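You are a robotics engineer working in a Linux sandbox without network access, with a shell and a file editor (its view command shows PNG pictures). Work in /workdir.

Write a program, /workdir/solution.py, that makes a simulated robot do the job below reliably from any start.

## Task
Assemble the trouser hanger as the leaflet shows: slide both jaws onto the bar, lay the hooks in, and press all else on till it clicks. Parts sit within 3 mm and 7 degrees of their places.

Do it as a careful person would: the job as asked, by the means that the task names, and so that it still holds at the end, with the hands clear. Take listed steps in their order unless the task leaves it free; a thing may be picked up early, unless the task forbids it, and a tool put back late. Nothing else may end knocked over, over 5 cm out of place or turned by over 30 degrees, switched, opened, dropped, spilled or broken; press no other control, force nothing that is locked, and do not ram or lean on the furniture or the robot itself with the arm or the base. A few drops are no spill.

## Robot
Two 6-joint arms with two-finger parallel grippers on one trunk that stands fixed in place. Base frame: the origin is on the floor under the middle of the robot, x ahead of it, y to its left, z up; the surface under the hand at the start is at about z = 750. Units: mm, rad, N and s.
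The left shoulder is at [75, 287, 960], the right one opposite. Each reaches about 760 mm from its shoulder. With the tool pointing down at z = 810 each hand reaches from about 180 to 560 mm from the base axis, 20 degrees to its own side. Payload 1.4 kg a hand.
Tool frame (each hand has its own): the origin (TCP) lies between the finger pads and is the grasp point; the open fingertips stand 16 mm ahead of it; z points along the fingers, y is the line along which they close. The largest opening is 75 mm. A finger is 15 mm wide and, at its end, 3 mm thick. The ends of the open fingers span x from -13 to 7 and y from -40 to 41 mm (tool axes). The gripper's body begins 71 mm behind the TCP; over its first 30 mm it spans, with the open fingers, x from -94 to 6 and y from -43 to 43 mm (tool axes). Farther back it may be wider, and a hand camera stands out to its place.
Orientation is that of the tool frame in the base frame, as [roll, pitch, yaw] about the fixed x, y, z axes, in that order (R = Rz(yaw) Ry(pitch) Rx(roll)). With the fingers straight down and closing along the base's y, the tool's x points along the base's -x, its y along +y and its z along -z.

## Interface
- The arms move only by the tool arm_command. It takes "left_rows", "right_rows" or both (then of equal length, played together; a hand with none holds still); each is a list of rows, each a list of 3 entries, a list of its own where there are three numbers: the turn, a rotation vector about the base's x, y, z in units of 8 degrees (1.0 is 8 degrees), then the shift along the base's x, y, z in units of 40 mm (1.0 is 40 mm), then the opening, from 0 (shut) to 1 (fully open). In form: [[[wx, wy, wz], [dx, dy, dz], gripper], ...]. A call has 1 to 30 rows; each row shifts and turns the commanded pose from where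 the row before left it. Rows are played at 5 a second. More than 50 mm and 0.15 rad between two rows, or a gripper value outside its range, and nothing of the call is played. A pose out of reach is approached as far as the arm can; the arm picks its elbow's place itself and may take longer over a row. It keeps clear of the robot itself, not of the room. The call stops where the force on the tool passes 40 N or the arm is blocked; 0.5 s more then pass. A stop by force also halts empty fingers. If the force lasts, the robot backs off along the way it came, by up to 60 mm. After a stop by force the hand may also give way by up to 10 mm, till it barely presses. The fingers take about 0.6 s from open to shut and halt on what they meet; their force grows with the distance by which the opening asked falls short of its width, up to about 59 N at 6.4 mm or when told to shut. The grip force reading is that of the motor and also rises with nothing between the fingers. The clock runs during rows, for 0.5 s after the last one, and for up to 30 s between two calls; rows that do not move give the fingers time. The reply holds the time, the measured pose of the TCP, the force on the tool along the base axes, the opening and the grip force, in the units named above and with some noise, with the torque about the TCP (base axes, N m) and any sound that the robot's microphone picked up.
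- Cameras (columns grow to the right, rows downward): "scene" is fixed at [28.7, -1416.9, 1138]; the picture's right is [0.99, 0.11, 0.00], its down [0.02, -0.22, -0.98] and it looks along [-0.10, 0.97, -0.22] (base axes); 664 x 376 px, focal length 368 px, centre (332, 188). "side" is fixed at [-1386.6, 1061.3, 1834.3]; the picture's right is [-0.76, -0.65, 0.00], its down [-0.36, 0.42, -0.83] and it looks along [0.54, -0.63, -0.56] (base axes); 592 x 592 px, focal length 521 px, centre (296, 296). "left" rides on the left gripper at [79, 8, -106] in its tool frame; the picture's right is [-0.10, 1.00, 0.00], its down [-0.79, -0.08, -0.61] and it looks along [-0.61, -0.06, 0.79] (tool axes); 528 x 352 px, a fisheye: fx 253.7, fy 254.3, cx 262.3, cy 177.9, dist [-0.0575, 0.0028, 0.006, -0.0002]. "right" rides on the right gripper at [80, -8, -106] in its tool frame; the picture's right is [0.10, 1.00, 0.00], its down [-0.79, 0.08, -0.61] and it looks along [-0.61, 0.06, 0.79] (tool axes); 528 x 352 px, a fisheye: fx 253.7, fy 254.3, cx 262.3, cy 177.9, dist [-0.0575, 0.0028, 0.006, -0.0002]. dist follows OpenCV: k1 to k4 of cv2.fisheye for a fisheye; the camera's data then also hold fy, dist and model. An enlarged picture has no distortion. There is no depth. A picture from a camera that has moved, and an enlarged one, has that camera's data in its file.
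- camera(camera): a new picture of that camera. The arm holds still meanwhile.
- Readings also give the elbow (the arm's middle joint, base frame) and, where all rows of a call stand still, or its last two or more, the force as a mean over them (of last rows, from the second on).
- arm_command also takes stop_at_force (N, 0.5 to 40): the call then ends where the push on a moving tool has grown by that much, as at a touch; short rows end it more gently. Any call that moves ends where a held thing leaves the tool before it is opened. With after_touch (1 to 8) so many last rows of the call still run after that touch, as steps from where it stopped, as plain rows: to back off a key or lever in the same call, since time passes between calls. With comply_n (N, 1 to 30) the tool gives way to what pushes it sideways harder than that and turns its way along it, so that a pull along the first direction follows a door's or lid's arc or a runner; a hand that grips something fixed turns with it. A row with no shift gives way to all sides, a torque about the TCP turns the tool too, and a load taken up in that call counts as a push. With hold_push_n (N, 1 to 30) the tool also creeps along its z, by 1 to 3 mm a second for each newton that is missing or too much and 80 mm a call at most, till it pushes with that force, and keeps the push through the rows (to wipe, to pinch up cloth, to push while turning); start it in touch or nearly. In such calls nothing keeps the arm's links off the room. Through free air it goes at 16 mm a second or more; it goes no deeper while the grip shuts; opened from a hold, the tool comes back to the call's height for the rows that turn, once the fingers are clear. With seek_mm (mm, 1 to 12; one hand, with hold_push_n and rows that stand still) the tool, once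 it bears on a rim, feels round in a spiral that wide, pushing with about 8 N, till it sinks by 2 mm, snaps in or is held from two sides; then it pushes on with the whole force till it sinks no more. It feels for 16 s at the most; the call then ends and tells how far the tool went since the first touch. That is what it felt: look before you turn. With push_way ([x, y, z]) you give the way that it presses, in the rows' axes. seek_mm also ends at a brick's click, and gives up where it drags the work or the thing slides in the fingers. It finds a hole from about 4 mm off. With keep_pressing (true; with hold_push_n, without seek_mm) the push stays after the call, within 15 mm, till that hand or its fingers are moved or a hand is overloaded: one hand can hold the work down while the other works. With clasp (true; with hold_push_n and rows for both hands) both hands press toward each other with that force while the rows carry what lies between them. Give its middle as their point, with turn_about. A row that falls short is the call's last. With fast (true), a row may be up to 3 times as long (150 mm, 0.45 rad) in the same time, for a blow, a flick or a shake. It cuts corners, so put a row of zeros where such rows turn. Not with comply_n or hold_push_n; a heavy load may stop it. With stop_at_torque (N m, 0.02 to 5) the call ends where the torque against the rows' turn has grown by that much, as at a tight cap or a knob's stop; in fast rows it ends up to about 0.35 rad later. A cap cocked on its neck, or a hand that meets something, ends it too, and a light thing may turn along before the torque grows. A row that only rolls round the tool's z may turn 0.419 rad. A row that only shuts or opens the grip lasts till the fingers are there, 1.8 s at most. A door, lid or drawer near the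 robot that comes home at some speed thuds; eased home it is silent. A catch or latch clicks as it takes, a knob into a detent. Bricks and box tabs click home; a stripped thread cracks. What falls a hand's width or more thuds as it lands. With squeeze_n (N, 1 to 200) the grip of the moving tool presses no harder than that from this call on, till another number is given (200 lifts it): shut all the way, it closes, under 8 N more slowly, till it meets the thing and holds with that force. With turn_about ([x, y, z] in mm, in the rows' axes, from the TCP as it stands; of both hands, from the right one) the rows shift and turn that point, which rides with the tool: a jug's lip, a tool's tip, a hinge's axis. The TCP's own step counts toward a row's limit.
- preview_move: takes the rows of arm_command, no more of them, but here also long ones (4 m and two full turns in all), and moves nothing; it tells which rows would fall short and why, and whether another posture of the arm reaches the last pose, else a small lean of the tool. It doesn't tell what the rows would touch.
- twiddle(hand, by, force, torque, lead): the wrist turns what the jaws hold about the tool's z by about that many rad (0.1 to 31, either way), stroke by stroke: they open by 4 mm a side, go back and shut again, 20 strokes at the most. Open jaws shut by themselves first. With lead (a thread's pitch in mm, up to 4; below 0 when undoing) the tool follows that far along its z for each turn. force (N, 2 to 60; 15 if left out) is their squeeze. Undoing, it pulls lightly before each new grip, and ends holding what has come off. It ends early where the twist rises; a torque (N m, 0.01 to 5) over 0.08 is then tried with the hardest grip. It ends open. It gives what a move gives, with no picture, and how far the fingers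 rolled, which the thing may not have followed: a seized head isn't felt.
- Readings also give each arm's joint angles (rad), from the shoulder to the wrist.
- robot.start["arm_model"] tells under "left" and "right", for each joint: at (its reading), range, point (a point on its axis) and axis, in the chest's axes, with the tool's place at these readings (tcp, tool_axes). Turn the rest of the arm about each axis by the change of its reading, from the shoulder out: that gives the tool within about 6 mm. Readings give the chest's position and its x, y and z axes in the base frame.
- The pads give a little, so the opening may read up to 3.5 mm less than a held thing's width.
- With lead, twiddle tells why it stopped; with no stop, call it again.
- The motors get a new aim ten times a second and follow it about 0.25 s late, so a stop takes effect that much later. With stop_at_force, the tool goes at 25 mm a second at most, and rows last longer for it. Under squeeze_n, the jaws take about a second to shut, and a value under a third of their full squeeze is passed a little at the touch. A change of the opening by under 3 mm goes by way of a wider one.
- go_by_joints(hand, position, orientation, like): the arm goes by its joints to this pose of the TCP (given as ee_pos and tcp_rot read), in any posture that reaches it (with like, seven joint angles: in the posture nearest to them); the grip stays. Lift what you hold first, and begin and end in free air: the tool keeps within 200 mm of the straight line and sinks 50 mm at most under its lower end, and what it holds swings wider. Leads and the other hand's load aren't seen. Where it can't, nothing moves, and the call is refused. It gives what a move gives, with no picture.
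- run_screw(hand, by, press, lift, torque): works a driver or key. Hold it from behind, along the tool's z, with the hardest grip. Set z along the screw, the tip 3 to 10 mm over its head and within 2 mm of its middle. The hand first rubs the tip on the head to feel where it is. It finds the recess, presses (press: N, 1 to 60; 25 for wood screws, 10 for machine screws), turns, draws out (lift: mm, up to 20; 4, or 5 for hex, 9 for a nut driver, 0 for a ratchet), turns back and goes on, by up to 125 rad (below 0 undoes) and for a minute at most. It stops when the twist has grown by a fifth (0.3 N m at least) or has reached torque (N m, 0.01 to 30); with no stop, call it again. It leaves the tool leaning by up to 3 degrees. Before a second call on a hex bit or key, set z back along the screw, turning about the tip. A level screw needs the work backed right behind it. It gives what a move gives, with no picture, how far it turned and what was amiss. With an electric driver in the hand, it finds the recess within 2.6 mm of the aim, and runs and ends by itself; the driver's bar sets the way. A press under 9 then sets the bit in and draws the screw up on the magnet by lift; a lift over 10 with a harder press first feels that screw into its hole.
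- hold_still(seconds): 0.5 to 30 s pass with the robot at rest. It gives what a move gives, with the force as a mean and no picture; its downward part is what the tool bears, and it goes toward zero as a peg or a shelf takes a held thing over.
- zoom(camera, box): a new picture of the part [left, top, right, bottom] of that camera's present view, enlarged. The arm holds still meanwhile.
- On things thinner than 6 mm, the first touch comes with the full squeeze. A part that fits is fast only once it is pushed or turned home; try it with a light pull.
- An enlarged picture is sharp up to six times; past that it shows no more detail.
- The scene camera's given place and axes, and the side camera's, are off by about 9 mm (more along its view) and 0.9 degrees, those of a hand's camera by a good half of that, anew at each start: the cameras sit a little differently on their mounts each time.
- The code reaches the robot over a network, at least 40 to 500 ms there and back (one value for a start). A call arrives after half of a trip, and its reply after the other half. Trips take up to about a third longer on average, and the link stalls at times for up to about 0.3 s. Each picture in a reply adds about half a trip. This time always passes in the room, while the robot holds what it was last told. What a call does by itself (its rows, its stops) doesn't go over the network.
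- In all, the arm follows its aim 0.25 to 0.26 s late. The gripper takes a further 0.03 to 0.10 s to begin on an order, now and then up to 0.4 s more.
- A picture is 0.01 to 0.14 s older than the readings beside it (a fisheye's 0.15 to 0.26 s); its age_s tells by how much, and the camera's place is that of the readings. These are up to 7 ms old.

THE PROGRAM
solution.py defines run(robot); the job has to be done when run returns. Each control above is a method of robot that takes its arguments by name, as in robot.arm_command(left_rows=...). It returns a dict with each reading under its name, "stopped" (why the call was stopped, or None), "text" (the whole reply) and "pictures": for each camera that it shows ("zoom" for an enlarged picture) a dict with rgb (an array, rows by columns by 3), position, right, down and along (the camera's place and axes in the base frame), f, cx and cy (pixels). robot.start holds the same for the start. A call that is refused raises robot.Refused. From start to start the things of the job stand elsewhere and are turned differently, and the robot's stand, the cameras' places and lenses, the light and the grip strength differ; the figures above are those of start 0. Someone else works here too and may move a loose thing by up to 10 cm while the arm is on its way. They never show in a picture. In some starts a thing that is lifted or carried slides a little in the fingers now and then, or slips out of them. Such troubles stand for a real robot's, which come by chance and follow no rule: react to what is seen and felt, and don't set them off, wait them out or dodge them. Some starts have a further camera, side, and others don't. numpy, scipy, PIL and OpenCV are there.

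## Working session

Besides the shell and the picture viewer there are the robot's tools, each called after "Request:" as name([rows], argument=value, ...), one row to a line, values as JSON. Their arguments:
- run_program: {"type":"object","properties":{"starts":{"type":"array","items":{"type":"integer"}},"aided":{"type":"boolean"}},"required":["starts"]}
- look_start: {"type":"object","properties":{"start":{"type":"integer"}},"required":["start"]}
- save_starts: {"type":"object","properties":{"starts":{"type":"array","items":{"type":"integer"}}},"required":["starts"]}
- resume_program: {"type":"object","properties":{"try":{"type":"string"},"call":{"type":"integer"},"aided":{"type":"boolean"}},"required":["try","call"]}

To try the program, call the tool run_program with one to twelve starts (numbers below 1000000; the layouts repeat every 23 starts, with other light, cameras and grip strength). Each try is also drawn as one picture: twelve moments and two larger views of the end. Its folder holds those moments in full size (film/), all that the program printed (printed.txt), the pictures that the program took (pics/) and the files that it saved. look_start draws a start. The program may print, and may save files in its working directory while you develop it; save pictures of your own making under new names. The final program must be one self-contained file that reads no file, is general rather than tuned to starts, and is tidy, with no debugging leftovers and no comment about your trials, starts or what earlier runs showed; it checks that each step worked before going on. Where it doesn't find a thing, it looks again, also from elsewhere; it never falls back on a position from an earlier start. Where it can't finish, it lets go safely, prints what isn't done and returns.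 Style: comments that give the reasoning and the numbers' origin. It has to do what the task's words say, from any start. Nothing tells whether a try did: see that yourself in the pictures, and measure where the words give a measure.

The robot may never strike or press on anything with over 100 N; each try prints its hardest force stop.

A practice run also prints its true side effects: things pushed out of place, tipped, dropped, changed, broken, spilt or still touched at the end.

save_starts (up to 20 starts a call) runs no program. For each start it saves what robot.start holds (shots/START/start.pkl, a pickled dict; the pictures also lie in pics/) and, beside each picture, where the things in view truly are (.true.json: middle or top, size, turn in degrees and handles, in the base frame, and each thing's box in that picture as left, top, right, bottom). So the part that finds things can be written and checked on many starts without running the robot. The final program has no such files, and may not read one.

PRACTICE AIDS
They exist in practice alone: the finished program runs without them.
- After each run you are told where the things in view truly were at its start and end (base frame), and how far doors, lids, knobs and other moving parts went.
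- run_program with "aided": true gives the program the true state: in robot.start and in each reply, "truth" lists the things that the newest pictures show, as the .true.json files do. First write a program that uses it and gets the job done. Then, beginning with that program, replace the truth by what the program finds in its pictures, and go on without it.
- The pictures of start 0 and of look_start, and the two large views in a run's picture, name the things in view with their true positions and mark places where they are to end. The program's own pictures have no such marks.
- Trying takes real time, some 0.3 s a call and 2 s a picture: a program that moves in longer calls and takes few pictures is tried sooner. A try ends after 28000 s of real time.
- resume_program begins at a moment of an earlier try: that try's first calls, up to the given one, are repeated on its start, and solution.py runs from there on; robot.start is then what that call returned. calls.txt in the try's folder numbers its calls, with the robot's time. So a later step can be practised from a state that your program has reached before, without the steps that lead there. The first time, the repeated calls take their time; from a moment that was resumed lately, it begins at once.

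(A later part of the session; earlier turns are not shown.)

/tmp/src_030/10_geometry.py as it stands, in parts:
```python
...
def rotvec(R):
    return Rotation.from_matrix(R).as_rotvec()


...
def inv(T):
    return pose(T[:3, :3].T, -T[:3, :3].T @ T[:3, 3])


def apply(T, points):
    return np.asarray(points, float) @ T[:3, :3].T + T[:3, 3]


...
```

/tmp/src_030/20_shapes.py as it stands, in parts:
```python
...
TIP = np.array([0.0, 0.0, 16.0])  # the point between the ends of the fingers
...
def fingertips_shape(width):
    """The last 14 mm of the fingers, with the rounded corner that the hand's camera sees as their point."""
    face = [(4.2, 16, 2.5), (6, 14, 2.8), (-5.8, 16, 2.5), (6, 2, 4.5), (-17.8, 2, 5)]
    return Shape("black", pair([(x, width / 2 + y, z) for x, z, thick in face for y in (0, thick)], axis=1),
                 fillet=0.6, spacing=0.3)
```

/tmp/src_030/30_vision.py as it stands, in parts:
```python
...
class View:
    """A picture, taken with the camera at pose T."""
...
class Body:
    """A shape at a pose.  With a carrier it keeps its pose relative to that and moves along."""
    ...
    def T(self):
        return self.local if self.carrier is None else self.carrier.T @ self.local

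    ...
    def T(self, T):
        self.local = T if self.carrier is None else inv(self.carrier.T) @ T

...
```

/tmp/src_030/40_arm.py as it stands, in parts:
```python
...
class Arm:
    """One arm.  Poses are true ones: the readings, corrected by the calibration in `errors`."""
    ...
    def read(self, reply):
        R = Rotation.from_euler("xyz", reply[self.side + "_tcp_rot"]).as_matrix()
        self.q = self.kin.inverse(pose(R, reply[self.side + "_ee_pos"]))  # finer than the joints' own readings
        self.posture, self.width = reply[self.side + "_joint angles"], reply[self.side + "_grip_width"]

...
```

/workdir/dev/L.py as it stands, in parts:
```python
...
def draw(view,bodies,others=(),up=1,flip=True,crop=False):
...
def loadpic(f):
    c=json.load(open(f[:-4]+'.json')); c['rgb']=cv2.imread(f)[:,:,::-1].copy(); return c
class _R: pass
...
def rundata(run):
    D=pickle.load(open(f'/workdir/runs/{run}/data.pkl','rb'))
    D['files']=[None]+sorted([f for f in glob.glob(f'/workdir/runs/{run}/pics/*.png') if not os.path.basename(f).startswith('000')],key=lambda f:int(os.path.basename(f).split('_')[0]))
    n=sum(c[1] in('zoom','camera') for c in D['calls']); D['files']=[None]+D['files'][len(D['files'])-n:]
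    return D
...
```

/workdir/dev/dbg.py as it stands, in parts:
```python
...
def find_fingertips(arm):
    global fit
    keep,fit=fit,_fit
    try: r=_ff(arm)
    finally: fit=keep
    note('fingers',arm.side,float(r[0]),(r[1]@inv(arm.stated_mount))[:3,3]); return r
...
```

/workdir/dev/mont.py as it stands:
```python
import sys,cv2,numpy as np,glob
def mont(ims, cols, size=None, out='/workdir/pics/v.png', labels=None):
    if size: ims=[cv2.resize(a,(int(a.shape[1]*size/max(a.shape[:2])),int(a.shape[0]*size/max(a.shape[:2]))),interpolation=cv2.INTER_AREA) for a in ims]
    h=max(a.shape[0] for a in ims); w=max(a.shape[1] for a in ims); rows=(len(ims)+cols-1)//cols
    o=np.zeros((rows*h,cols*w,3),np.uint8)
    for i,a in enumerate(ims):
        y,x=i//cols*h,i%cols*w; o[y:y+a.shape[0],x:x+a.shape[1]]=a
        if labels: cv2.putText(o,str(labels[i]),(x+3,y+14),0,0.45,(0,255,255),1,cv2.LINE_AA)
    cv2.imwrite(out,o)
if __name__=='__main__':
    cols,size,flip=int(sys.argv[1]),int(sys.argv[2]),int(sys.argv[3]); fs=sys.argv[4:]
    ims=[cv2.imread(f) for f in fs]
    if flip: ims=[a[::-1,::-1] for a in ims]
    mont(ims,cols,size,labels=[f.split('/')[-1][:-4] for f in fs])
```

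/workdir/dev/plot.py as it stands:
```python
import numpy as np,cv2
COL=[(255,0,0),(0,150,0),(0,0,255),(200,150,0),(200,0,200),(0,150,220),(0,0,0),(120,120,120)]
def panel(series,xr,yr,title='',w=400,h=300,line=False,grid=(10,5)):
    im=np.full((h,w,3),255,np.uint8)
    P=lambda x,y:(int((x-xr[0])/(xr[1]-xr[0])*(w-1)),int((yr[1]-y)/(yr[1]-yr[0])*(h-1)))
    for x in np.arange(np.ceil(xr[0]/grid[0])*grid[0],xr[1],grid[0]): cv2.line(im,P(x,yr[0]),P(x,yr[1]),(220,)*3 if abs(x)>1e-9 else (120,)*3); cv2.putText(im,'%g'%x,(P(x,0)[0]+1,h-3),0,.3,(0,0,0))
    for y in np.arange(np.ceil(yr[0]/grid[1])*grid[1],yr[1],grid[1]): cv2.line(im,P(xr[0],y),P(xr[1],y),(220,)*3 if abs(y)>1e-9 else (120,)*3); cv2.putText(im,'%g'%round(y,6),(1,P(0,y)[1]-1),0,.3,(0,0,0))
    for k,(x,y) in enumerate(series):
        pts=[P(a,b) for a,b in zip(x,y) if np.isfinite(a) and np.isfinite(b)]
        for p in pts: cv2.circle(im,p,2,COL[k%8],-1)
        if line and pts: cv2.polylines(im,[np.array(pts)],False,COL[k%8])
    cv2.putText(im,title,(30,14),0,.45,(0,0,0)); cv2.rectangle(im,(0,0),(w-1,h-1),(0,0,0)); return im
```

```bash
cd /workdir; cat dev/ov.py; cat dev/L.py; cat dev/dbg.py; grep -h "fingers \(left\|right\)" runs/03[01]_*/log.txt | cut -c1-80 | awk '{print $5,$6,$7,$8,$9,$10}' | paste - - | column -t | head -50
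```

```text
exec(open('/workdir/dev/L.py').read())
ims=[];lab=[]
for a in sys.argv[3:]:
    if 'start' in a: D=rundata(a)
    else: ims.append(overlay(D,int(a))); lab.append(a)
mont(ims,int(sys.argv[1]),int(sys.argv[2]),labels=lab)
import sys,os,json,glob,pickle,time; sys.path.insert(0,'/workdir/dev')
from mont import mont
from plot import panel
for _f in sorted(glob.glob('/workdir/src/*.py')): exec(compile(open(_f).read(),_f,'exec'))
np.set_printoptions(precision=2, suppress=True, linewidth=200)
KIND={'white hanger frame':'frame','large grey hook':'large hook','small grey hook':'small hook','blue hanger jaw':'jaw','white neck cover':'cover','red size button':'button','black grip pad':'pad','white hanger lever':'lever','wide steel spring':'spring','grey end stop':'stop'}
def draw(view,bodies,others=(),up=1,flip=True,crop=False):
    im=cv2.resize(view.rgb[:,:,::-1],None,fx=up,fy=up,interpolation=cv2.INTER_CUBIC); allp=[]
    for b in bodies:
        e=visible_edges(view,b,list(others)+list(bodies),3000)
        if not len(e.points): continue
        off,st,no=match_edges(view,e,b.shape.colour,0.4); ok=(st>0.15)&(np.abs(off)<3*no)
        P=view.project(e.points)*up; allp.append(P)
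        for p,o in zip(P,ok): cv2.circle(im,(int((p[0]-.5)*16),int((p[1]-.5)*16)),14,(0,255,0) if o else (0,0,255),-1,cv2.LINE_AA,4)
    if crop and allp:
        P=np.vstack(allp); lo=np.maximum(P.min(0)-15,0).astype(int); hi=(P.max(0)+15).astype(int); im=im[lo[1]:hi[1],lo[0]:hi[0]]
    return np.ascontiguousarray(im[::-1,::-1]) if flip else im
def true_pose(t,shape):
    return flat(*t['centre'][:2],np.radians(t['yaw']))@shift(-shape.middle[0],-shape.middle[1])
def truth_of(s):
    T={}
    for f in glob.glob(f'/workdir/shots/{s}/pics/*.true.json'):
        for t in json.load(open(f))['things']:
            if t['name'] in KIND: T[(t['name'],tuple(t['centre']))]=t
    return list(T.values())
def loadpic(f):
    c=json.load(open(f[:-4]+'.json')); c['rgb']=cv2.imread(f)[:,:,::-1].copy(); return c
class _R: pass
class Refused(Exception): pass
def replay(run):
    D=pickle.load(open(f'/workdir/runs/{run}/data.pkl','rb')); r=_R(); r.start=D['start']
    fs=[f for f in sorted(glob.glob(f'/workdir/runs/{run}/pics/*.png')) if not os.path.basename(f).startswith('000')]
    L=[l for l in D['log'] if l['what'] in('wide','fingers','blob')]; assert len(L)==len(fs),(len(L),len(fs))
    for l,f in zip(L,fs): l['file']=f
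    return D,{s:Arm(r,s) for s in('left','right')}
GOOD=(0,1,2,3,4,5,6,8,10,11)
OFFLINE=1
_plain={k:globals()[k] for k in('fit','find_fingertips')}
exec(open('/workdir/dev/dbg.py').read()); globals().update(_plain)
def rundata(run):
    D=pickle.load(open(f'/workdir/runs/{run}/data.pkl','rb'))
    D['files']=[None]+sorted([f for f in glob.glob(f'/workdir/runs/{run}/pics/*.png') if not os.path.basename(f).startswith('000')],key=lambda f:int(os.path.basename(f).split('_')[0]))
    n=sum(c[1] in('zoom','camera') for c in D['calls']); D['files']=[None]+D['files'][len(D['files'])-n:]
    return D
def ck(run,k=-1):
    global SPY
    r=_R(); r.start={'time_s':0}; r.Refused=None; SPY=Spy(r)
    fs=sorted(glob.glob(f'/workdir/runs/{run}/ck_*.pkl'),key=lambda f:float(f.split('ck_')[1][:-4])); return load_checkpoint(fs[k])[1]
BYNAME={k.name:k for k in KINDS+FALLEN}
def refit(D,f):
    v=View(loadpic(D['files'][f['pic']]),f['view']); O=[Body(BYNAME[n].shape if isinstance(n,str) else hand_shape(round(n)),T) for n,T in f['others']]
    return v,Body(BYNAME[f['name']].shape,f['T'].copy()),O
def overlay(D,pic):
    F=[f for f in D['fits'] if f['pic']==pic]
    if not F: return np.ascontiguousarray(cv2.imread(D['files'][pic])[::-1,::-1])
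    F=list({(f['name'],f['who']):f for f in F}.values())
    im=cv2.imread(D['files'][pic])
    for f,col in zip(F,[(0,255,0),(0,255,255),(255,255,0),(255,0,255)]*3):
        v,b,O=refit(D,f); e=visible_edges(v,b,O,3000)
        if not len(e.points): continue
        off,st,no=match_edges(v,e,b.shape.colour,0.4); ok=(st>0.15)&(np.abs(off)<3*no)
        for p,o in zip(v.project(e.points),ok): cv2.circle(im,(int((p[0]-.5)*16),int((p[1]-.5)*16)),16,col if o else (0,0,255),-1,cv2.LINE_AA,4)
    return np.ascontiguousarray(im[::-1,::-1])
def pulses(run,base=None):
    D=rundata(run); j=ck(run,0); A={a.side:a for a in j.arms}; out=[]
    n0=int(open(f'/workdir/runs/{run}/log.txt').read().split('CHECKPOINT call ')[1].split()[0])
    if D['start']['time_s']==0:
        rr=_R(); rr.start=D['start']; n0=0; old=A; A={s:Arm(rr,s) for s in A}
        for s in A: A[s].errors=old[s].errors
    for n,name,who,k,r in D['calls']:
        if name=='go_by_joints' and n>n0:
            a=A[k['hand']]; a.aim=pose(Rotation.from_euler('xyz',k['orientation']).as_matrix(),k['position']); a.read(r)
        if name!='arm_command' or n<=n0: continue
        side='left' if 'left_rows' in k else 'right'; a=A[side]; q0=a.q; prev=a.kin.inverse(a.aim); aims=[]
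        for w,d,g in k[side+'_rows']:
            a.aim=pose(rot(np.radians(w)*8)@a.aim[:3,:3],a.aim[:3,3]+np.array(d)*40); aims.append(a.kin.inverse(a.aim))
        a.read(r); out.append(dict(n=n,who=who,side=side,q0=q0,prev=prev,aims=np.array(aims),q=a.q,w=a.width,tip=a.tip,lev=a.leverage(a.q),r=r))
        if r['stopped']: a.aim=a.kin.forward(a.q)
    return out
# ---- development harness: logging, checkpoints (never part of the final program)
import pickle,time,os,sys,traceback,json
np.set_printoptions(precision=2, suppress=True, linewidth=220)
CFG=globals().get('CFG',{})
class Spy:
    def __init__(s,robot): s._r=robot; s.start=robot.start; s.n=0; s.t=robot.start['time_s']; s.truth=robot.start.get('truth'); s.Refused=robot.Refused; s.calls=[]; s.pics=0
    def __getattr__(s,name):
        def f(**k):
            if len(s.calls)>int(CFG.get('max',1700)): raise RuntimeError('cap')
            r=getattr(s._r,name)(**k); s.n+=1; s.t=r.get('time_s',s.t)
            if name in('zoom','camera'): s.pics+=1; s.truth=r.get('truth')
            s.calls.append((s.n,name,sys._getframe(2).f_code.co_name,k,{a:b for a,b in r.items() if a not in('pictures','text')}))
            extra=[a for a in r if a not in s.start and a!='truth' and 'joints allow' not in a and 'it has an f' not in a and 'mean force' not in a]
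            extra=[a for a in extra if not a.startswith('stop') and a!='taken']
            if extra or r['stopped']: note('REPLY',{a:r[a] for a in extra},r['stopped'] or '')
            return r
        return f
SPY=None; FITS=[]
_LOG=open('log.txt','w') if 'OFFLINE' not in globals() else sys.stdout
def note(*a): print(f'[{SPY.n} p{SPY.pics} {SPY.t:.0f}s]',*[np.round(x,2) if isinstance(x,float) else x for x in a],flush=True,file=_LOG)
_NAMES={id(k.shape):k.name for k in KINDS+FALLEN}
_TN={'frame':'white hanger frame','large hook':'large grey hook','small hook':'small grey hook','jaw':'blue hanger jaw','neck cover':'white neck cover','button':'red size button','pad':'black grip pad','lever':'white hanger lever','spring':'wide steel spring','end stop':'grey end stop'}
_fit=fit
def fit(view,body,others,slack,pivot=None,*aa,**k):
    T0=body.T.copy(); r=_fit(view,body,others,slack,pivot,*aa,**k); who=sys._getframe(1).f_code.co_name
    if who not in('find','find_propped','<listcomp>') and id(body.shape) in _NAMES:
        d=inv(T0)@body.T; pv=body.shape.middle if pivot is None else np.asarray(pivot,float)
        FITS.append(dict(pic=SPY.pics,call=SPY.n,who=who,name=_NAMES[id(body.shape)],view=view.T.copy(),T0=T0,T=body.T.copy(),share=r.share,others=[(_NAMES.get(id(o.shape)) or float(2*np.abs(o.shape.pieces[0][:,1]).min()),o.T.copy()) for o in others if o is not body]))
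        if who=='fit_hanger' and (r.count==0 or not aa or sys._getframe(2).f_code.co_name!='sight_hanger' or 'count' in sys._getframe(2).f_locals): pass
        elif r.share<0.7 or np.linalg.norm(apply(d,pv)-pv)>1.5 or np.linalg.norm(rotvec(d[:3,:3]))>0.035: note('   fit',who,_NAMES[id(body.shape)],f'{r.share:.2f}/{r.count}',apply(d,pv)-pv,np.degrees(rotvec(d[:3,:3])).round(1))
    return r
_ff=find_fingertips
def find_fingertips(arm):
    global fit
    keep,fit=fit,_fit
    try: r=_ff(arm)
    finally: fit=keep
    note('fingers',arm.side,float(r[0]),(r[1]@inv(arm.stated_mount))[:3,3]); return r
def _show(a):
    if isinstance(a,Option): return f'<{a.grip.arm.side} hold{tuple(np.round(a.grip.hold[:5],0).tolist())} lean {a.grip.lean} cost {a.cost:.1f} at {a.T[:2,3].round()} {np.degrees(yaw_of(a.T)):.0f}>'
    if isinstance(a,Arm): return a.side
    if isinstance(a,Kind): return a.name
    return str(a)
def _trace(cls,name):
    f=getattr(cls,name)
    def g(self,*a,**k): note('>>',name,*map(_show,a)); return f(self,*a,**k)
    setattr(cls,name,g)
for _n in('pick','insert','slide_on','set_aside','move_frame','draw_in','find_hanger','look_for','press_on','adjust_jaw','reexamine','press_popped','turn_up','set_down','inspect'):
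    if hasattr(Job,_n): _trace(Job,_n)
class _P(pickle.Pickler):
    def persistent_id(s,o):
        if isinstance(o,Spy): return 'robot'
        if o is SPY.Refused and o is not None: return 'Refused'
        if isinstance(o,Kind): return 'k'+o.name
        if isinstance(o,Shape) and id(o) in _NAMES: return 's'+_NAMES[id(o)]
        if isinstance(o,type) and globals().get(o.__name__) is o: return 'c'+o.__name__
class _U(pickle.Unpickler):
    def persistent_load(s,i):
        if i=='robot': return SPY
        if i=='Refused': return SPY.Refused
        if i[0]=='c': return globals()[i[1:]]
        k=next(k for k in KINDS+FALLEN if k.name==i[1:]); return k if i[0]=='k' else k.shape
def checkpoint(job):
    import gzip
    with gzip.open(f'ck_{SPY.t:.1f}.pkl','wb',1) as f: _P(f).dump((SPY.n,job))
    note('CHECKPOINT call',SPY.n,'cpu',round(time.process_time()))
def load_checkpoint(f):
    import gzip
    n,job=_U(gzip.open(f,'rb')).load()
    for old,new in zip(job.seats,[s for st in leaflet_steps() for s in st]):
        old.__dict__.update({k:v for k,v in new.__dict__.items() if k not in('part','on','has_clicked','doubtful') or k not in old.__dict__})
    return n,job
_advance=Job.advance
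def _adv(self,seat): checkpoint(self); note('==== advance',str(seat)); return _advance(self,seat)
Job.advance=_adv
def show_parts(job):
    for p in job.bench.parts: note('   part',str(p),p.centre,round(np.degrees(yaw_of(p.T))))
def run(robot):
    global SPY
    import glob
    SPY=Spy(robot); t0=time.time()
    try:
        if SPY.t>0:
            fs=glob.glob(f'/workdir/runs/{CFG["resume"]}/ck_*.pkl'); fs=sorted(fs,key=lambda f:abs(float(f.split('ck_')[1][:-4])-SPY.t))[:4]
            f=min(fs,key=lambda f:sum(np.linalg.norm(a.kin.forward(a.q)[:3,3]-robot.start[a.side+'_ee_pos']) for a in load_checkpoint(f)[1].arms)+abs(float(f.split('ck_')[1][:-4])-SPY.t)); print('resume',f,SPY.t)
            SPY.n,job=load_checkpoint(f)
        else:
            job=Job(SPY); job.survey(); show_parts(job); note('missing',[k.name for k in job.bench.missing()])
        main(job)
    except Exception: print(traceback.format_exc()[-900:])
    finally:
        pickle.dump(dict(fits=FITS,calls=SPY.calls,start={k:v for k,v in robot.start.items()}),open('data.pkl','wb')); print('real',round(time.time()-t0),'cpu',round(time.process_time()))
def main(job): job.assemble(); checkpoint(job); job.withdraw(); print('OPEN:',[str(s) for s in job.open_seats()]); note('END',[str(s) for s in job.open_seats()])
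def _sb(self,*a): Exception.__init__(self,*a); note('SETBACK',*a)
Setback.__init__=_sb
_lc=load_checkpoint
def load_checkpoint(f):
    n,job=_lc(f)
    if '/013_' in f: job.bench.weed()
    if not hasattr(job.bench,'last_seen'): job.bench.last_seen={}
    for a in job.arms:
        if not hasattr(a,'bias'): a.breakaway=Arm.BREAKAWAY; a.clicks=getattr(a,'clicks',0); a.pops=0; a.bias=np.zeros(6); a.aim_is_sure=True
    if not hasattr(job,'grip_in_use'): job.grip_in_use=None; job.hemmed_in=[]
    job.bench.last_seen={(next(x for x in KINDS if x.name==k) if isinstance(k,str) else k):v for k,v in job.bench.last_seen.items()}
    if not hasattr(job,'spoilt'): job.spoilt=[]; job.refused=SPY.Refused
    if not hasattr(job,'searches'): job.searches=collections.Counter()
    for p in job.bench.parts: p.__dict__.setdefault('propped',False)
    if '/015_' in f:
        for p in job.bench.parts:
            if p.seat is not None and p.kind is not JAW: p.local=p.seat.local
    return n,job
if 'OFFLINE' in globals():
    _OldGrip=collections.namedtuple("Grip","arm hold lean tool"); _lc2=load_checkpoint
    def load_checkpoint(f):
        global Grip
        keep=Grip
        if int(f.split('runs/')[1][:3])<=22: Grip=_OldGrip
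        try: return _lc2(f)
        finally: Grip=keepbash: column: command not found
```

```bash
cd /workdir; cat src/30_vision.py; sed -n 1,201p src/20_shapes.py | grep -n -i -A22 "^FINGER\|def fingertips_shape\|def finger_pieces" | head -90
```

```text
# --------------------------------------------------------------------------------------
# Vision: a part is located by laying its edges on the edges in a picture
# --------------------------------------------------------------------------------------

class View:
    """A picture, taken with the camera at pose T."""

    def __init__(self, picture, T):
        self.T = T
        self.rgb = np.asarray(picture["rgb"])
        self.size = np.array(self.rgb.shape[1::-1])
        self.focal = np.array([picture["f"], picture.get("fy", picture["f"])], float)
        self.centre = np.array([picture["cx"], picture["cy"]], float)
        self.dist = np.array(picture["dist"], float) if picture.get("model") == "fisheye" else None

    def image(self):
        return cv2.GaussianBlur(self.rgb.astype(np.float32), (0, 0), 0.8)

    @property
    def eye(self):
        return self.T[:3, 3]

    def project(self, points):
        v = (np.asarray(points, float) - self.eye) @ self.T[:3, :3]
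        if self.dist is None:
            return v[..., :2] / np.maximum(v[..., 2:], 1e-3) * self.focal + self.centre
        off = np.hypot(v[..., :1], v[..., 1:2]) + 1e-9
        angle = np.minimum(np.arctan2(off, v[..., 2:]), 1.7)
        return v[..., :2] / off * angle * np.polyval([*self.dist[::-1], 1], angle ** 2) * self.focal + self.centre

    def on_plane(self, pixels, height):
        """Where the pixels' rays meet a level plane; rays that miss it end far away."""
        v = (np.asarray(pixels, float) - self.centre) / self.focal
        if self.dist is not None:
            v = cv2.fisheye.undistortPoints(v.reshape(-1, 1, 2), np.eye(3), self.dist).reshape(-1, 2)
        rays = np.c_[v, np.ones(len(v))] @ self.T[:3, :3].T
        return self.eye + rays * (height - self.eye[2]) / np.minimum(rays[:, 2:], -0.02)

    def inside(self, pixels):
        ok = ((pixels > 3) & (pixels < self.size - 3)).all(axis=-1)
        if self.dist is not None:  # the fisheye's picture is black beyond about 1 rad
            ok &= np.linalg.norm((pixels - self.centre) / self.focal, axis=-1) < 1.0
        return ok

    def sample(self, pixels):
        return cv2.remap(self.image, (pixels - 0.5).astype(np.float32), None, cv2.INTER_LINEAR,
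                         borderMode=cv2.BORDER_REPLICATE)

    def silhouette(self, bodies, grow):
        mask = np.zeros(self.size[::-1], np.uint8)
        for body in bodies:
            for piece in body.shape.pieces:
                # Midpoints let the hull follow the lines that the fisheye bends.
                points = (piece[:, None] + piece).reshape(-1, 3) / 2 if len(piece) <= 8 else piece
                pixels = np.clip(self.project(apply(body.T, points)), -5000, 5000).astype(np.int32)
                cv2.fillConvexPoly(mask, cv2.convexHull(pixels), 1)
        return cv2.dilate(mask, np.ones((2 * grow + 1,) * 2, np.uint8)) > 0


class Body:
    """A shape at a pose.  With a carrier it keeps its pose relative to that and moves along."""

    def __init__(self, shape, T):
        self.shape, self.carrier, self.local = shape, None, T

    @property
    def T(self):
        return self.local if self.carrier is None else self.carrier.T @ self.local

    @T.setter
    def T(self, T):
        self.local = T if self.carrier is None else inv(self.carrier.T) @ T

    @property
    def centre(self):
        return apply(self.T, self.shape.middle)

    def ride_on(self, carrier):
        T = self.T
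        self.carrier = carrier
        self.T = T


def ramp(value, zero, one):
    return np.clip((value - zero) / (one - zero), 0, 1)


def likeness(rgb, colour):
    """0 to 1.  The green mat has about half as much red as green; white, grey and black have as much."""
    r, g, b = (rgb[..., i] + 6.0 for i in range(3))
    if colour == "mat":
        return ramp(r / g, 0.84, 0.68) * (1 - likeness(rgb, "blue"))
    if colour == "blue":  # in a bright picture its blue is clipped, and it pales
        return np.maximum(ramp(b / g, 1.14, 1.3), ramp(b, 195, 225) * ramp(b - r, 45, 70) * ramp(b - g, 3, 16))
    if colour == "red":
        return ramp(r / g, 1.2, 1.6)
    neutral = ramp(r / g, 0.68, 0.84) * ramp(r / g, 1.7, 1.4)
    return 0.6 + 0.4 * neutral if colour in ("steel", "mirror") else neutral  # these show what is around them


Edges = collections.namedtuple("Edges", "points across along outline")


def visible_edges(view, body, others, most):
    """At most about `most` edge points of the body that neither it nor the others hide."""
    T = body.T
    points, rounded, across, along, outline = body.shape.edges(apply(inv(T), view.eye))
    keep = np.flatnonzero(view.inside(view.project(apply(T, points))))
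    keep = keep[::max(1, round(len(keep) / most))]
    world = apply(T, points[keep])
    sight = unit(view.eye - world)
    seen = np.ones(len(keep), bool)
    for other in [o for o in others if o is not body] + [body]:
        offset = other.centre - view.eye
        near = seen & (offset @ offset - (sight @ offset) ** 2 < (other.shape.radius + 1) ** 2)
        if near.any():
            back = inv(other.T)
            seen[near] = ~other.shape.hides(apply(back, world[near]), apply(back, view.eye),
                                            -0.05 if other is body else 0.4)
    keep = keep[seen]
    return Edges(apply(T, rounded[keep]), across[keep] @ T[:3, :3].T, along[keep] @ T[:3, :3].T, outline[keep])


def tone(rgb):
    """The square root evens out the grain between dark and bright faces."""
    return np.sqrt(rgb + 10) * 20


def match_edges(view, edges, colour, reach):
    """For each edge point: how far outward the picture's edge lies, how clear it is, and its noise."""
    pixels = view.project(edges.points)
    step = view.project(edges.points + 0.1 * edges.across) - pixels
    per_mm = np.linalg.norm(step, axis=1) * 10
    side = unit(view.project(edges.points + 0.1 * edges.along) - pixels) * np.clip(0.3 * np.median(per_mm), 0.7, 2.5)
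    span = np.clip(reach * np.median(per_mm), 1.5, 40)
    offsets = np.arange(-int(span) - 3, int(span) + 4)
    line = pixels[:, None] + offsets[:, None] * unit(step)[:, None]
    profile = sum(view.sample(line + k * side[:, None]) for k in (-1, 0, 1)) / 3
    tones = tone(profile)
    slope = np.linalg.norm(tones[:, 2:] - tones[:, :-2], axis=2) / 2
    before, here, after = slope[:, :-2], slope[:, 1:-1], slope[:, 2:]
    peak = (here >= before) & (here > after) & (here > 2.5)
    place = offsets[2:-2] + 0.5 * (before - after) / np.minimum(before - 2 * here + after, -1e-6)
    like = likeness(profile, colour)
    inner, outer = like[:, :-4], like[:, 4:]
    right_colours = inner * np.where(edges.outline[:, None], 1 - 0.4 * outer, outer)
    clarity = peak * (0.15 + 0.85 * right_colours) * here / (here + 8)
    best = np.arange(len(pixels)), np.argmax(clarity * np.exp(-(offsets[2:-2] / span) ** 2), axis=1)
    noise = np.hypot(0.08, 0.35 / per_mm) * np.where(edges.outline, 1, 1.6)  # the model's and the pixels' share
    return np.where(clarity[best] > 0, place[best], 0) / per_mm, clarity[best], noise


Fit = collections.namedtuple("Fit", "share count")


def fit(view, body, others, slack, pivot=None, reaches=(2, 1.2, 0.7, 0.4, 0.4), riders=()):
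    """Moves the body, with the `riders` that it carries, onto its edges in the picture, in ever narrower searches.

    `slack` is how far its pose may be off: mm along and degrees about its own axes, at `pivot`.
    Returns the share of the edge points in sight that found their edge, and how many were in sight.
    """
    pivot = body.shape.middle if pivot is None else np.asarray(pivot, float)
    prior = 1 / np.r_[slack[:3], np.radians(slack[3:])] ** 2
    total = np.zeros(6)
    for reach in reaches:
        matches = []
        for member in (body, *riders):
            edges = visible_edges(view, member, others, 250 if reach > 1 else 500)
            if len(edges.points) >= 12:
                matches.append((*edges, *match_edges(view, edges, member.shape.colour, reach)))
        if not matches:
            return Fit(0.0, 0)
        points, across, _, outline, offset, clarity, noise = map(np.concatenate, zip(*matches))
        across = across @ body.T[:3, :3]
        J = np.c_[across, np.cross(apply(inv(body.T), points) - pivot, across)]
        change = np.zeros(6)
        for softness in (0.8, 0.5, 0.3, 0.2):
            width = np.maximum(softness * reach, 1.5 * noise)
            weight = clarity / (1 + ((offset - J @ change) / width) ** 2) ** 2 / (noise ** 2 + (0.1 * reach) ** 2)
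            weight /= 6  # neighbouring points share their errors
            H = (J.T * weight) @ J + np.diag(prior)
            change = np.linalg.solve(H, J.T @ (weight * offset) - prior * total)
        total += change
        body.T = body.T @ motion(pivot, change)
    found = (clarity > 0.15) & (np.abs(offset - J @ change) < 3 * noise)
    # Edges between two faces of one colour are often too faint to see, so they count for less.
    return Fit(np.average(found, weights=np.where(outline, 1, 0.4)), len(found))


def search(view, body, others, reach, degrees=(0,), pivot=None, per_mm=1.6):
    """Tries all level shifts up to `reach` at the given turns.  Returns (score, pose) for each turn."""
    centre = body.centre if pivot is None else apply(body.T, pivot)
    scale = view.focal[0] / np.linalg.norm(centre - view.eye)
    shrink = min(1.0, per_mm / scale)
    small = cv2.resize(view.image, None, fx=shrink, fy=shrink, interpolation=cv2.INTER_AREA)
    like = likeness(small, body.shape.colour).astype(np.float32)
    gx, gy, lx, ly = (cv2.Sobel(a, cv2.CV_32F, *d) / 8 for a in (tone(small), like) for d in ((1, 0), (0, 1)))
    xx, xy, yy = (np.sum(a * b, axis=2) for a, b in ((gx, gx), (gx, gy), (gy, gy)))
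    kernel = np.ones((3, 3), np.uint8)
    near_colour = 0.3 + 0.7 * cv2.dilate(like, kernel)
    half = int(reach * scale * shrink) + 1
    maps = []  # for each of 16 outward directions: how well each pixel would do as such an edge
    for c, s in ((math.cos(a), math.sin(a)) for a in np.arange(16) * np.pi / 8):
        square = np.maximum(xx * (c * c) + xy * (2 * c * s) + yy * (s * s), 0)
        slope = np.sqrt(square)
        score = (square / (xx + yy + 1e-6)) ** 2 * slope / (slope + 6) * near_colour
        score *= 0.7 + np.clip(-2 * (lx * c + ly * s), -0.6, 0.3)
        maps.append(np.pad(cv2.GaussianBlur(cv2.dilate(score, kernel), (0, 0), 0.8), half + 1, constant_values=0.1))
    pixels_per_shift = (view.project(centre + np.eye(3)[:2]) - view.project(centre)).T * shrink
    others = [o for o in others if o is not body]
    results = []
    for turn in np.radians(degrees):
        trial = Body(body.shape, turned(body.T, centre, turn))
        edges = visible_edges(view, trial, others, 160)
        if len(edges.points) < 12:
            results.append((0.0, trial.T))
            continue
        pixels = view.project(edges.points)
        normal = (view.project(edges.points + 0.1 * edges.along) - pixels)[:, ::-1] * [1, -1]
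        normal *= np.sign(np.sum(normal * (view.project(edges.points + 0.1 * edges.across) - pixels), axis=1))[:, None]
        directions = np.round(np.arctan2(normal[:, 1], normal[:, 0]) * 8 / np.pi).astype(int) % 16
        weights = np.where(edges.outline, 1.0, 0.4).astype(np.float32)
        votes = np.zeros((2 * half + 1,) * 2, np.float32)
        for (x, y), k, weight in zip((pixels * shrink).astype(int) + 1, directions, weights):
            votes += weight * maps[k][y:y + 2 * half + 1, x:x + 2 * half + 1]
        y, x = np.unravel_index(np.argmax(votes), votes.shape)
        step = np.linalg.solve(pixels_per_shift, [x - half, y - half])
        results.append((votes[y, x] / weights.sum(), shift(*step) @ trial.T))
    return results


def best_of(results):
    return max(results, key=lambda result: result[0])


def blobs(view, known):
    """Patches of a wide picture that are neither mat nor a known body: (colour, bench points) for each."""
    rows, columns = np.indices(view.size[::-1])
    pixels = np.stack([columns, rows], axis=-1) + 0.5
    free = view.inside(pixels) & ~view.silhouette(known, 3)
    for colour in ("white", "blue", "red"):  # "white" also takes grey, black and steel
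        count, labels, stats, _ = cv2.connectedComponentsWithStats(
            (free & (likeness(view.image, colour) > 0.5)).astype(np.uint8))
        for label in range(1, count):
            if 20 < stats[label, cv2.CC_STAT_AREA] < 25000:
                mask = (labels == label).astype(np.uint8)
                rim = max(cv2.findContours(mask, cv2.RETR_EXTERNAL, cv2.CHAIN_APPROX_NONE)[0], key=len)[:, 0]
                yield colour, view.on_plane(rim + 0.5, TABLE + 8)


def enclosing_ball(patch):
    (x, y), radius = cv2.minEnclosingCircle(patch[:, :2].astype(np.float32))
    return np.array([x, y, patch[0, 2]]), radius


def share_in_sight(view, body, others):
    """How much of the body is in the picture and not behind one of the others."""
    points = apply(body.T, body.shape.points[::len(body.shape.points) // 60])
    seen = view.inside(view.project(points))
    for other in others:
        if other is not body:
            seen &= ~other.shape.hides(apply(inv(other.T), points), apply(inv(other.T), view.eye), -0.5)
    return seen.mean()


def has_its_shade(view, body, others):
    """Against the mat's green, black is about 0.6 times as bright, grey 1.6, steel 1.9 and white 2.3."""
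    low, high = dict(black=(0, 1.05), grey=(1.05, 9), steel=(0.9, 9), white=(1.3, 9)).get(body.shape.colour, (0, 9))
    green = view.image[::2, ::2, 1]
    own = green[(view.silhouette([body], 0) & ~view.silhouette(others, 2))[::2, ::2]]
    mat = green[likeness(view.image[::2, ::2], "mat") > 0.9]
    return len(own) > 0 and len(mat) > 0 and low < np.percentile(own, 75) / np.median(mat) < high


def find(view, kind, centre, reach, others):
    """The best poses of one kind near `centre`, at any turn, as (share of edges found, body)."""
    shape = kind.shape
    start = Body(shape, flat(*centre[:2], 0) @ shift(*-shape.middle[:2]))
    coarse = 6 / shape.radius ** 0.6  # so coarse that a turn of 5 degrees moves no edge by much over a pixel
    results = search(view, start, others, reach, range(0, kind.period, 10), per_mm=coarse)
    scores = np.array([score for score, _ in results])
    peaks = (scores >= np.roll(scores, 1)) & (scores >= np.roll(scores, -1)) & (scores > max(0.8 * scores.max(), 0.33))
    found = []
    for i in [i for i in np.argsort(-scores) if peaks[i]][:3]:
        body = Body(shape, results[i][1])
        body.T = best_of(search(view, body, others, 2 + shape.radius / 25, (-5, -2.5, 0, 2.5, 5), None, 1.5 * coarse))[1]
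        reaches = [r for r in (9, 7, 5, 4, 3) if r < shape.radius / 10] + [3, 2, 1.5, 1, 0.6, 0.5]
        share = fit(view, body, others, [30, 30, 25, 3, 3, 10], reaches=reaches).share
        if (share > 0.55 and abs(body.T[2, 3] - TABLE) < 35 and share_in_sight(view, body, others) > 0.55
                and has_its_shade(view, body, others)):
            found.append((share, body))
    return found


def find_propped(view, bodies, others, reach, degrees):
    """The best pose, near one of the bodies, of a part that may lean on something: (share of edges found, body)."""
    guesses = []
    for body, tilt in itertools.product(bodies, [(0, 0, 0)] + circle(0, 0, 0.33, 0, 6)):
        start = Body(body.shape, motion(body.centre, (0, 0, 0, *tilt)) @ body.T)
        guesses += [(score, Body(body.shape, T)) for score, T in search(view, start, others, reach, degrees)]
    return best_of([(fit(view, body, others, [8, 8, 8, 12, 12, 8], reaches=(3, 2, 2, 1.5, 1, 0.6, 0.4)).share, body)
                    for _, body in sorted(guesses, key=lambda guess: -guess[0])[:8]])


def recognise(view, colour, patch, kinds, others):
    """The part in a patch as (share of edges found, kind, pose), or None."""
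    centre, radius = enclosing_ball(patch)
    found = []
    for kind in kinds:
        size = kind.shape.radius
        if (kind.shape.colour if kind.shape.colour in ("blue", "red") else "white") == colour \
                and 0.55 * size < radius < 1.3 * size + 10:
            for share, body in find(view, kind, centre, 8 + size / 4, others):
                # A mere corner of something larger can find most of a small part's edges.
                fills_patch = (np.linalg.norm(view.project(patch) - view.project(body.centre), axis=1).max()
                               < np.linalg.norm(view.project(apply(body.T, kind.shape.corners))
                                                - view.project(body.centre), axis=1).max() * (1 + 5 / size))
                if share > (0.65 if fills_patch else 0.85):
                    found.append((share, kind, body.T))
    return best_of(found) if found else None
181:FINGER = [(16, -5.8, 2.5, 2.5), (-4, -23, 5.7, 6.5), (-24, -41, 11, 18.5), (-44, -65.5, 19.2, 26.7), (-71, -94, 26, 30)]
182-PALM = box(-98, 8, -64, 64, -85, -71)
183-TIP = np.array([0.0, 0.0, 16.0])  # the point between the ends of the fingers
184-
185-
186:def finger_pieces(width, sections):
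187-    rings = [[(6, width / 2, z), (front, width / 2, z), (6, width / 2 + back_t, z), (front, width / 2 + front_t, z)]
188-             for z, front, back_t, front_t in sections]
189-    return [piece for a, b in zip(rings, rings[1:]) for piece in pair(a + b, axis=1)]
190-
191-
192-@functools.lru_cache(maxsize=None)
193-def hand_shape(width):
194-    return Shape("black", finger_pieces(width, FINGER) + [PALM], spacing=20)
195-
196-
197:def fingertips_shape(width):
198-    """The last 14 mm of the fingers, with the rounded corner that the hand's camera sees as their point."""
199-    face = [(4.2, 16, 2.5), (6, 14, 2.8), (-5.8, 16, 2.5), (6, 2, 4.5), (-17.8, 2, 5)]
200-    return Shape("black", pair([(x, width / 2 + y, z) for x, z, thick in face for y in (0, thick)], axis=1),
201-                 fillet=0.6, spacing=0.3)
```

```bash
cd /workdir; for r in runs/03[01]_*; do echo -n "$(basename $r): "; grep -h "fingers \(left\|right\)" $r/log.txt | sed 's/.*fingers //; s/  */ /g; s/left/L/; s/right/R/' | tr '\n' '|' | cut -c1-260; echo; done; ls runs/031_start36/pics | head -5
```

```text
030_start12: L 0.95 [-1.59 -2.98 -4.78]|R 0.97 [ 3.42 -6.5 -3.31]|

030_start13: L 0.99 [-3.97 0.93 -2.43]|R 0.99 [-2.61 3.04 -0.17]|

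030_start14: L 0.99 [-2.19 2.16 -1.57]|R 0.95 [-0.01 -5.84 -0.18]|

030_start15: L 0.95 [ 3.24 -1.73 6.96]|R 0.93 [ 4.85 -0.45 -4.84]|

030_start16: L 0.98 [0.66 3.35 0.25]|R 0.93 [ 0.04 -4.26 2.94]|

030_start17: L 0.99 [-7.43 -2.19 6.1 ]|R 0.96 [-1.28 -0.28 -3.31]|

030_start18: L 0.99 [-7.76 -3.87 8.48]|R 0.92 [-0.81 -0.18 -4.01]|

030_start19: L 0.99 [ 2.15 -3.93 0.01]|R 0.94 [-2.45 -2.18 6.23]|

030_start20: L 0.97 [-1.01 3.35 -6.23]|R 0.99 [-2.11 2.34 -5.63]|

030_start21: L 0.99 [3.32 0.9 3.19]|R 0.96 [-10.7 -0.3 6.67]|

030_start22: L 0.99 [-6.99 1.02 3.41]|R 0.94 [-0.84 -2.19 5.98]|

030_start69: L 0.98 [-0.14 5.4 5.33]|R 0.96 [ 2.76 -7.99 1.57]|

031_start35: L 0.98 [-0.75 -4.72 0.08]|R 0.94 [-2.12 3.84 -0.09]|

031_start36: L 0.63 [-3.31 0.81 12.89]|L 0.65 [-4.09 0.18 14.26]|L 0.66 [-4.3 0.07 14.51]|L 0.67 [-4.29 0.05 14.5 ]|L 0.61 [-3.47 0.63 13.19]|L 0.72 [-0.94 1.85 10.19]|L 0.6 [-2.9 0.95 12.43]|R 0.94 [-1.03 -0.57 -0.24]|

031_start37: L 0.98 [ 1.16 4.15 -1.56]|R 0.94 [-3.1 4.21 4.7 ]|

031_start38: L 0.94 [-6.8 -1.46 4.01]|R 0.99 [5.15 0.02 1.4 ]|

031_start39: L 0.98 [-3.18 -0.01 2.87]|R 0.93 [ 3.73 0.68 -5.49]|

031_start41: L 0.98 [2.87 6.91 4.76]|R 0.89 [ 4.09 -4.31 -3.29]|

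031_start42: L 0.98 [-0.45 -1.34 -0.57]|R 0.93 [-1.05 -0.61 -2.58]|

031_start70: L 0.98 [-3.53 -0.02 1.94]|R 0.97 [ 2.4 -0.23 2.3 ]|

031_start71: L 0.95 [-0.25 -0.7 -4.21]|R 0.99 [-2.22 4.46 10.9 ]|

031_start72: L 0.96 [-5.09 -5.05 10.23]|R 0.96 [ 1.29 2.19 -1. ]|

031_start75: L 0.99 [0.57 0.28 1.1 ]|R 0.97 [-6.22 0.4 3.27]|

031_start77: L 0.95 [ 3.66 5.9 -1.63]|R 0.95 [-3.71 -4.98 2.56]|

000_left.json
000_left.png
000_right.json
000_right.png
000_scene.json
```

```bash
cd /workdir; python3 dev/ov.py 4 420 031_start36 1 12 22 51 66 031_start37 1 031_start41 1 12
```

```text
(no output)
```

View /workdir/pics/v.png

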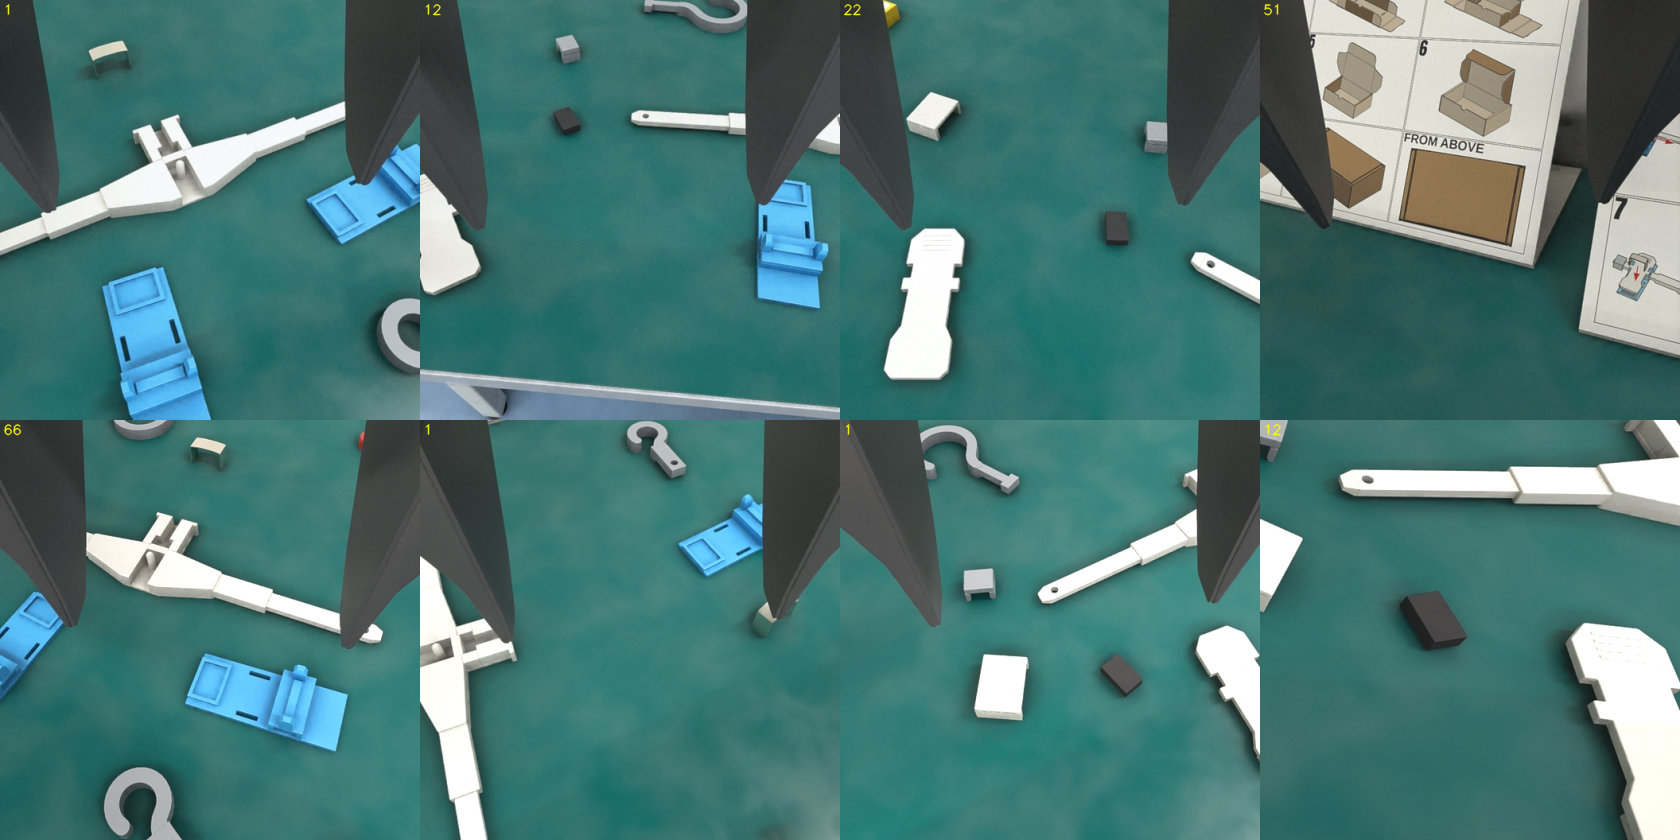

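```bash
cd /workdir; cat > dev/t_tips.py <<'EOF'
exec(open('/workdir/dev/L.py').read())
def tipview(run,side):
    D=rundata(run); r=_R(); r.start=D['start']; arm=Arm(r,side); out=[]
    pic=0
    for n,name,who,k,rep in D['calls']:
        if name in('zoom','camera'): pic+=1
        if name=='zoom' and who=='find_fingertips' and k['camera']==side:
            v=View(loadpic(D['files'][pic]),arm.stated_mount); out.append((pic,rep[side+'_grip_width'],v))
    return arm,out
if __name__=='__main__':
    arm,out=tipview('031_start36','left'); ims=[]
    for pic,w,v in out[:4]:
        arm.width=w; arm.zoom=lambda *a: v
        s,M=find_fingertips(arm); T=v.T@inv(M)
        print(pic,w,s,apply(T,TIP)-TIP,np.degrees(rotvec(T[:3,:3])))
        ims.append(draw(v,[Body(fingertips_shape(w),T)],up=2))
    mont(ims,2,750)
EOF
OMP_NUM_THREADS=1 python3 dev/t_tips.py
```

```text
Traceback (most recent call last):
  File "/workdir/dev/t_tips.py", line 11, in <module>
    arm,out=tipview('031_start36','left'); ims=[]
            ~~~~~~~^^^^^^^^^^^^^^^^^^^^^^
  File "/workdir/dev/t_tips.py", line 8, in tipview
    v=View(loadpic(D['files'][pic]),arm.stated_mount); out.append((pic,rep[side+'_grip_width'],v))
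                                                                       ~~~^^^^^^^^^^^^^^^^^^^^
KeyError: 'left_grip_width'
```

View /workdir/pics/v.png

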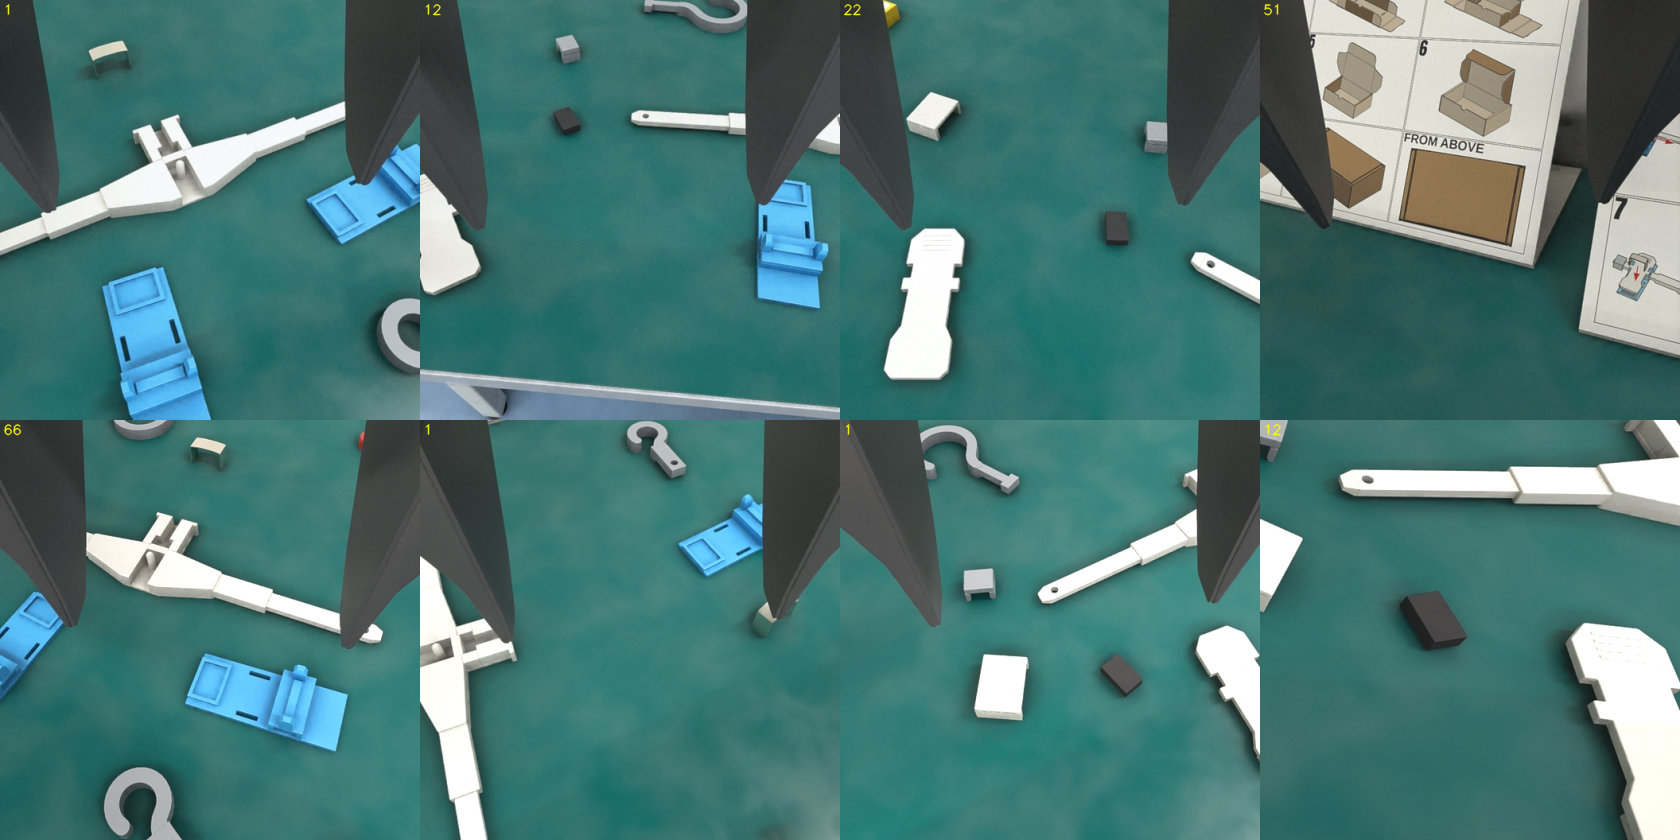

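```bash
cd /workdir; sed -i "s/^        if name in('zoom','camera'): pic+=1/        w=rep.get(side+'_grip_width',locals().get('w'))\n        if name in('zoom','camera'): pic+=1/; s/rep\[side+'_grip_width'\]/w/" dev/t_tips.py; OMP_NUM_THREADS=1 python3 dev/t_tips.py
```

```text
1 74.9 0.6331168831168831 [  3.31  -0.82 -12.88] [-0.01 -0.01 -0.21]
12 74.9 0.6473429951690822 [  4.09  -0.2  -14.26] [ 0.   -0.01 -0.21]
22 74.9 0.6634460547504026 [  4.3   -0.09 -14.51] [ 0.01 -0.01 -0.21]
32 74.9 0.6714975845410629 [  4.29  -0.07 -14.5 ] [ 0.02  0.   -0.21]
```

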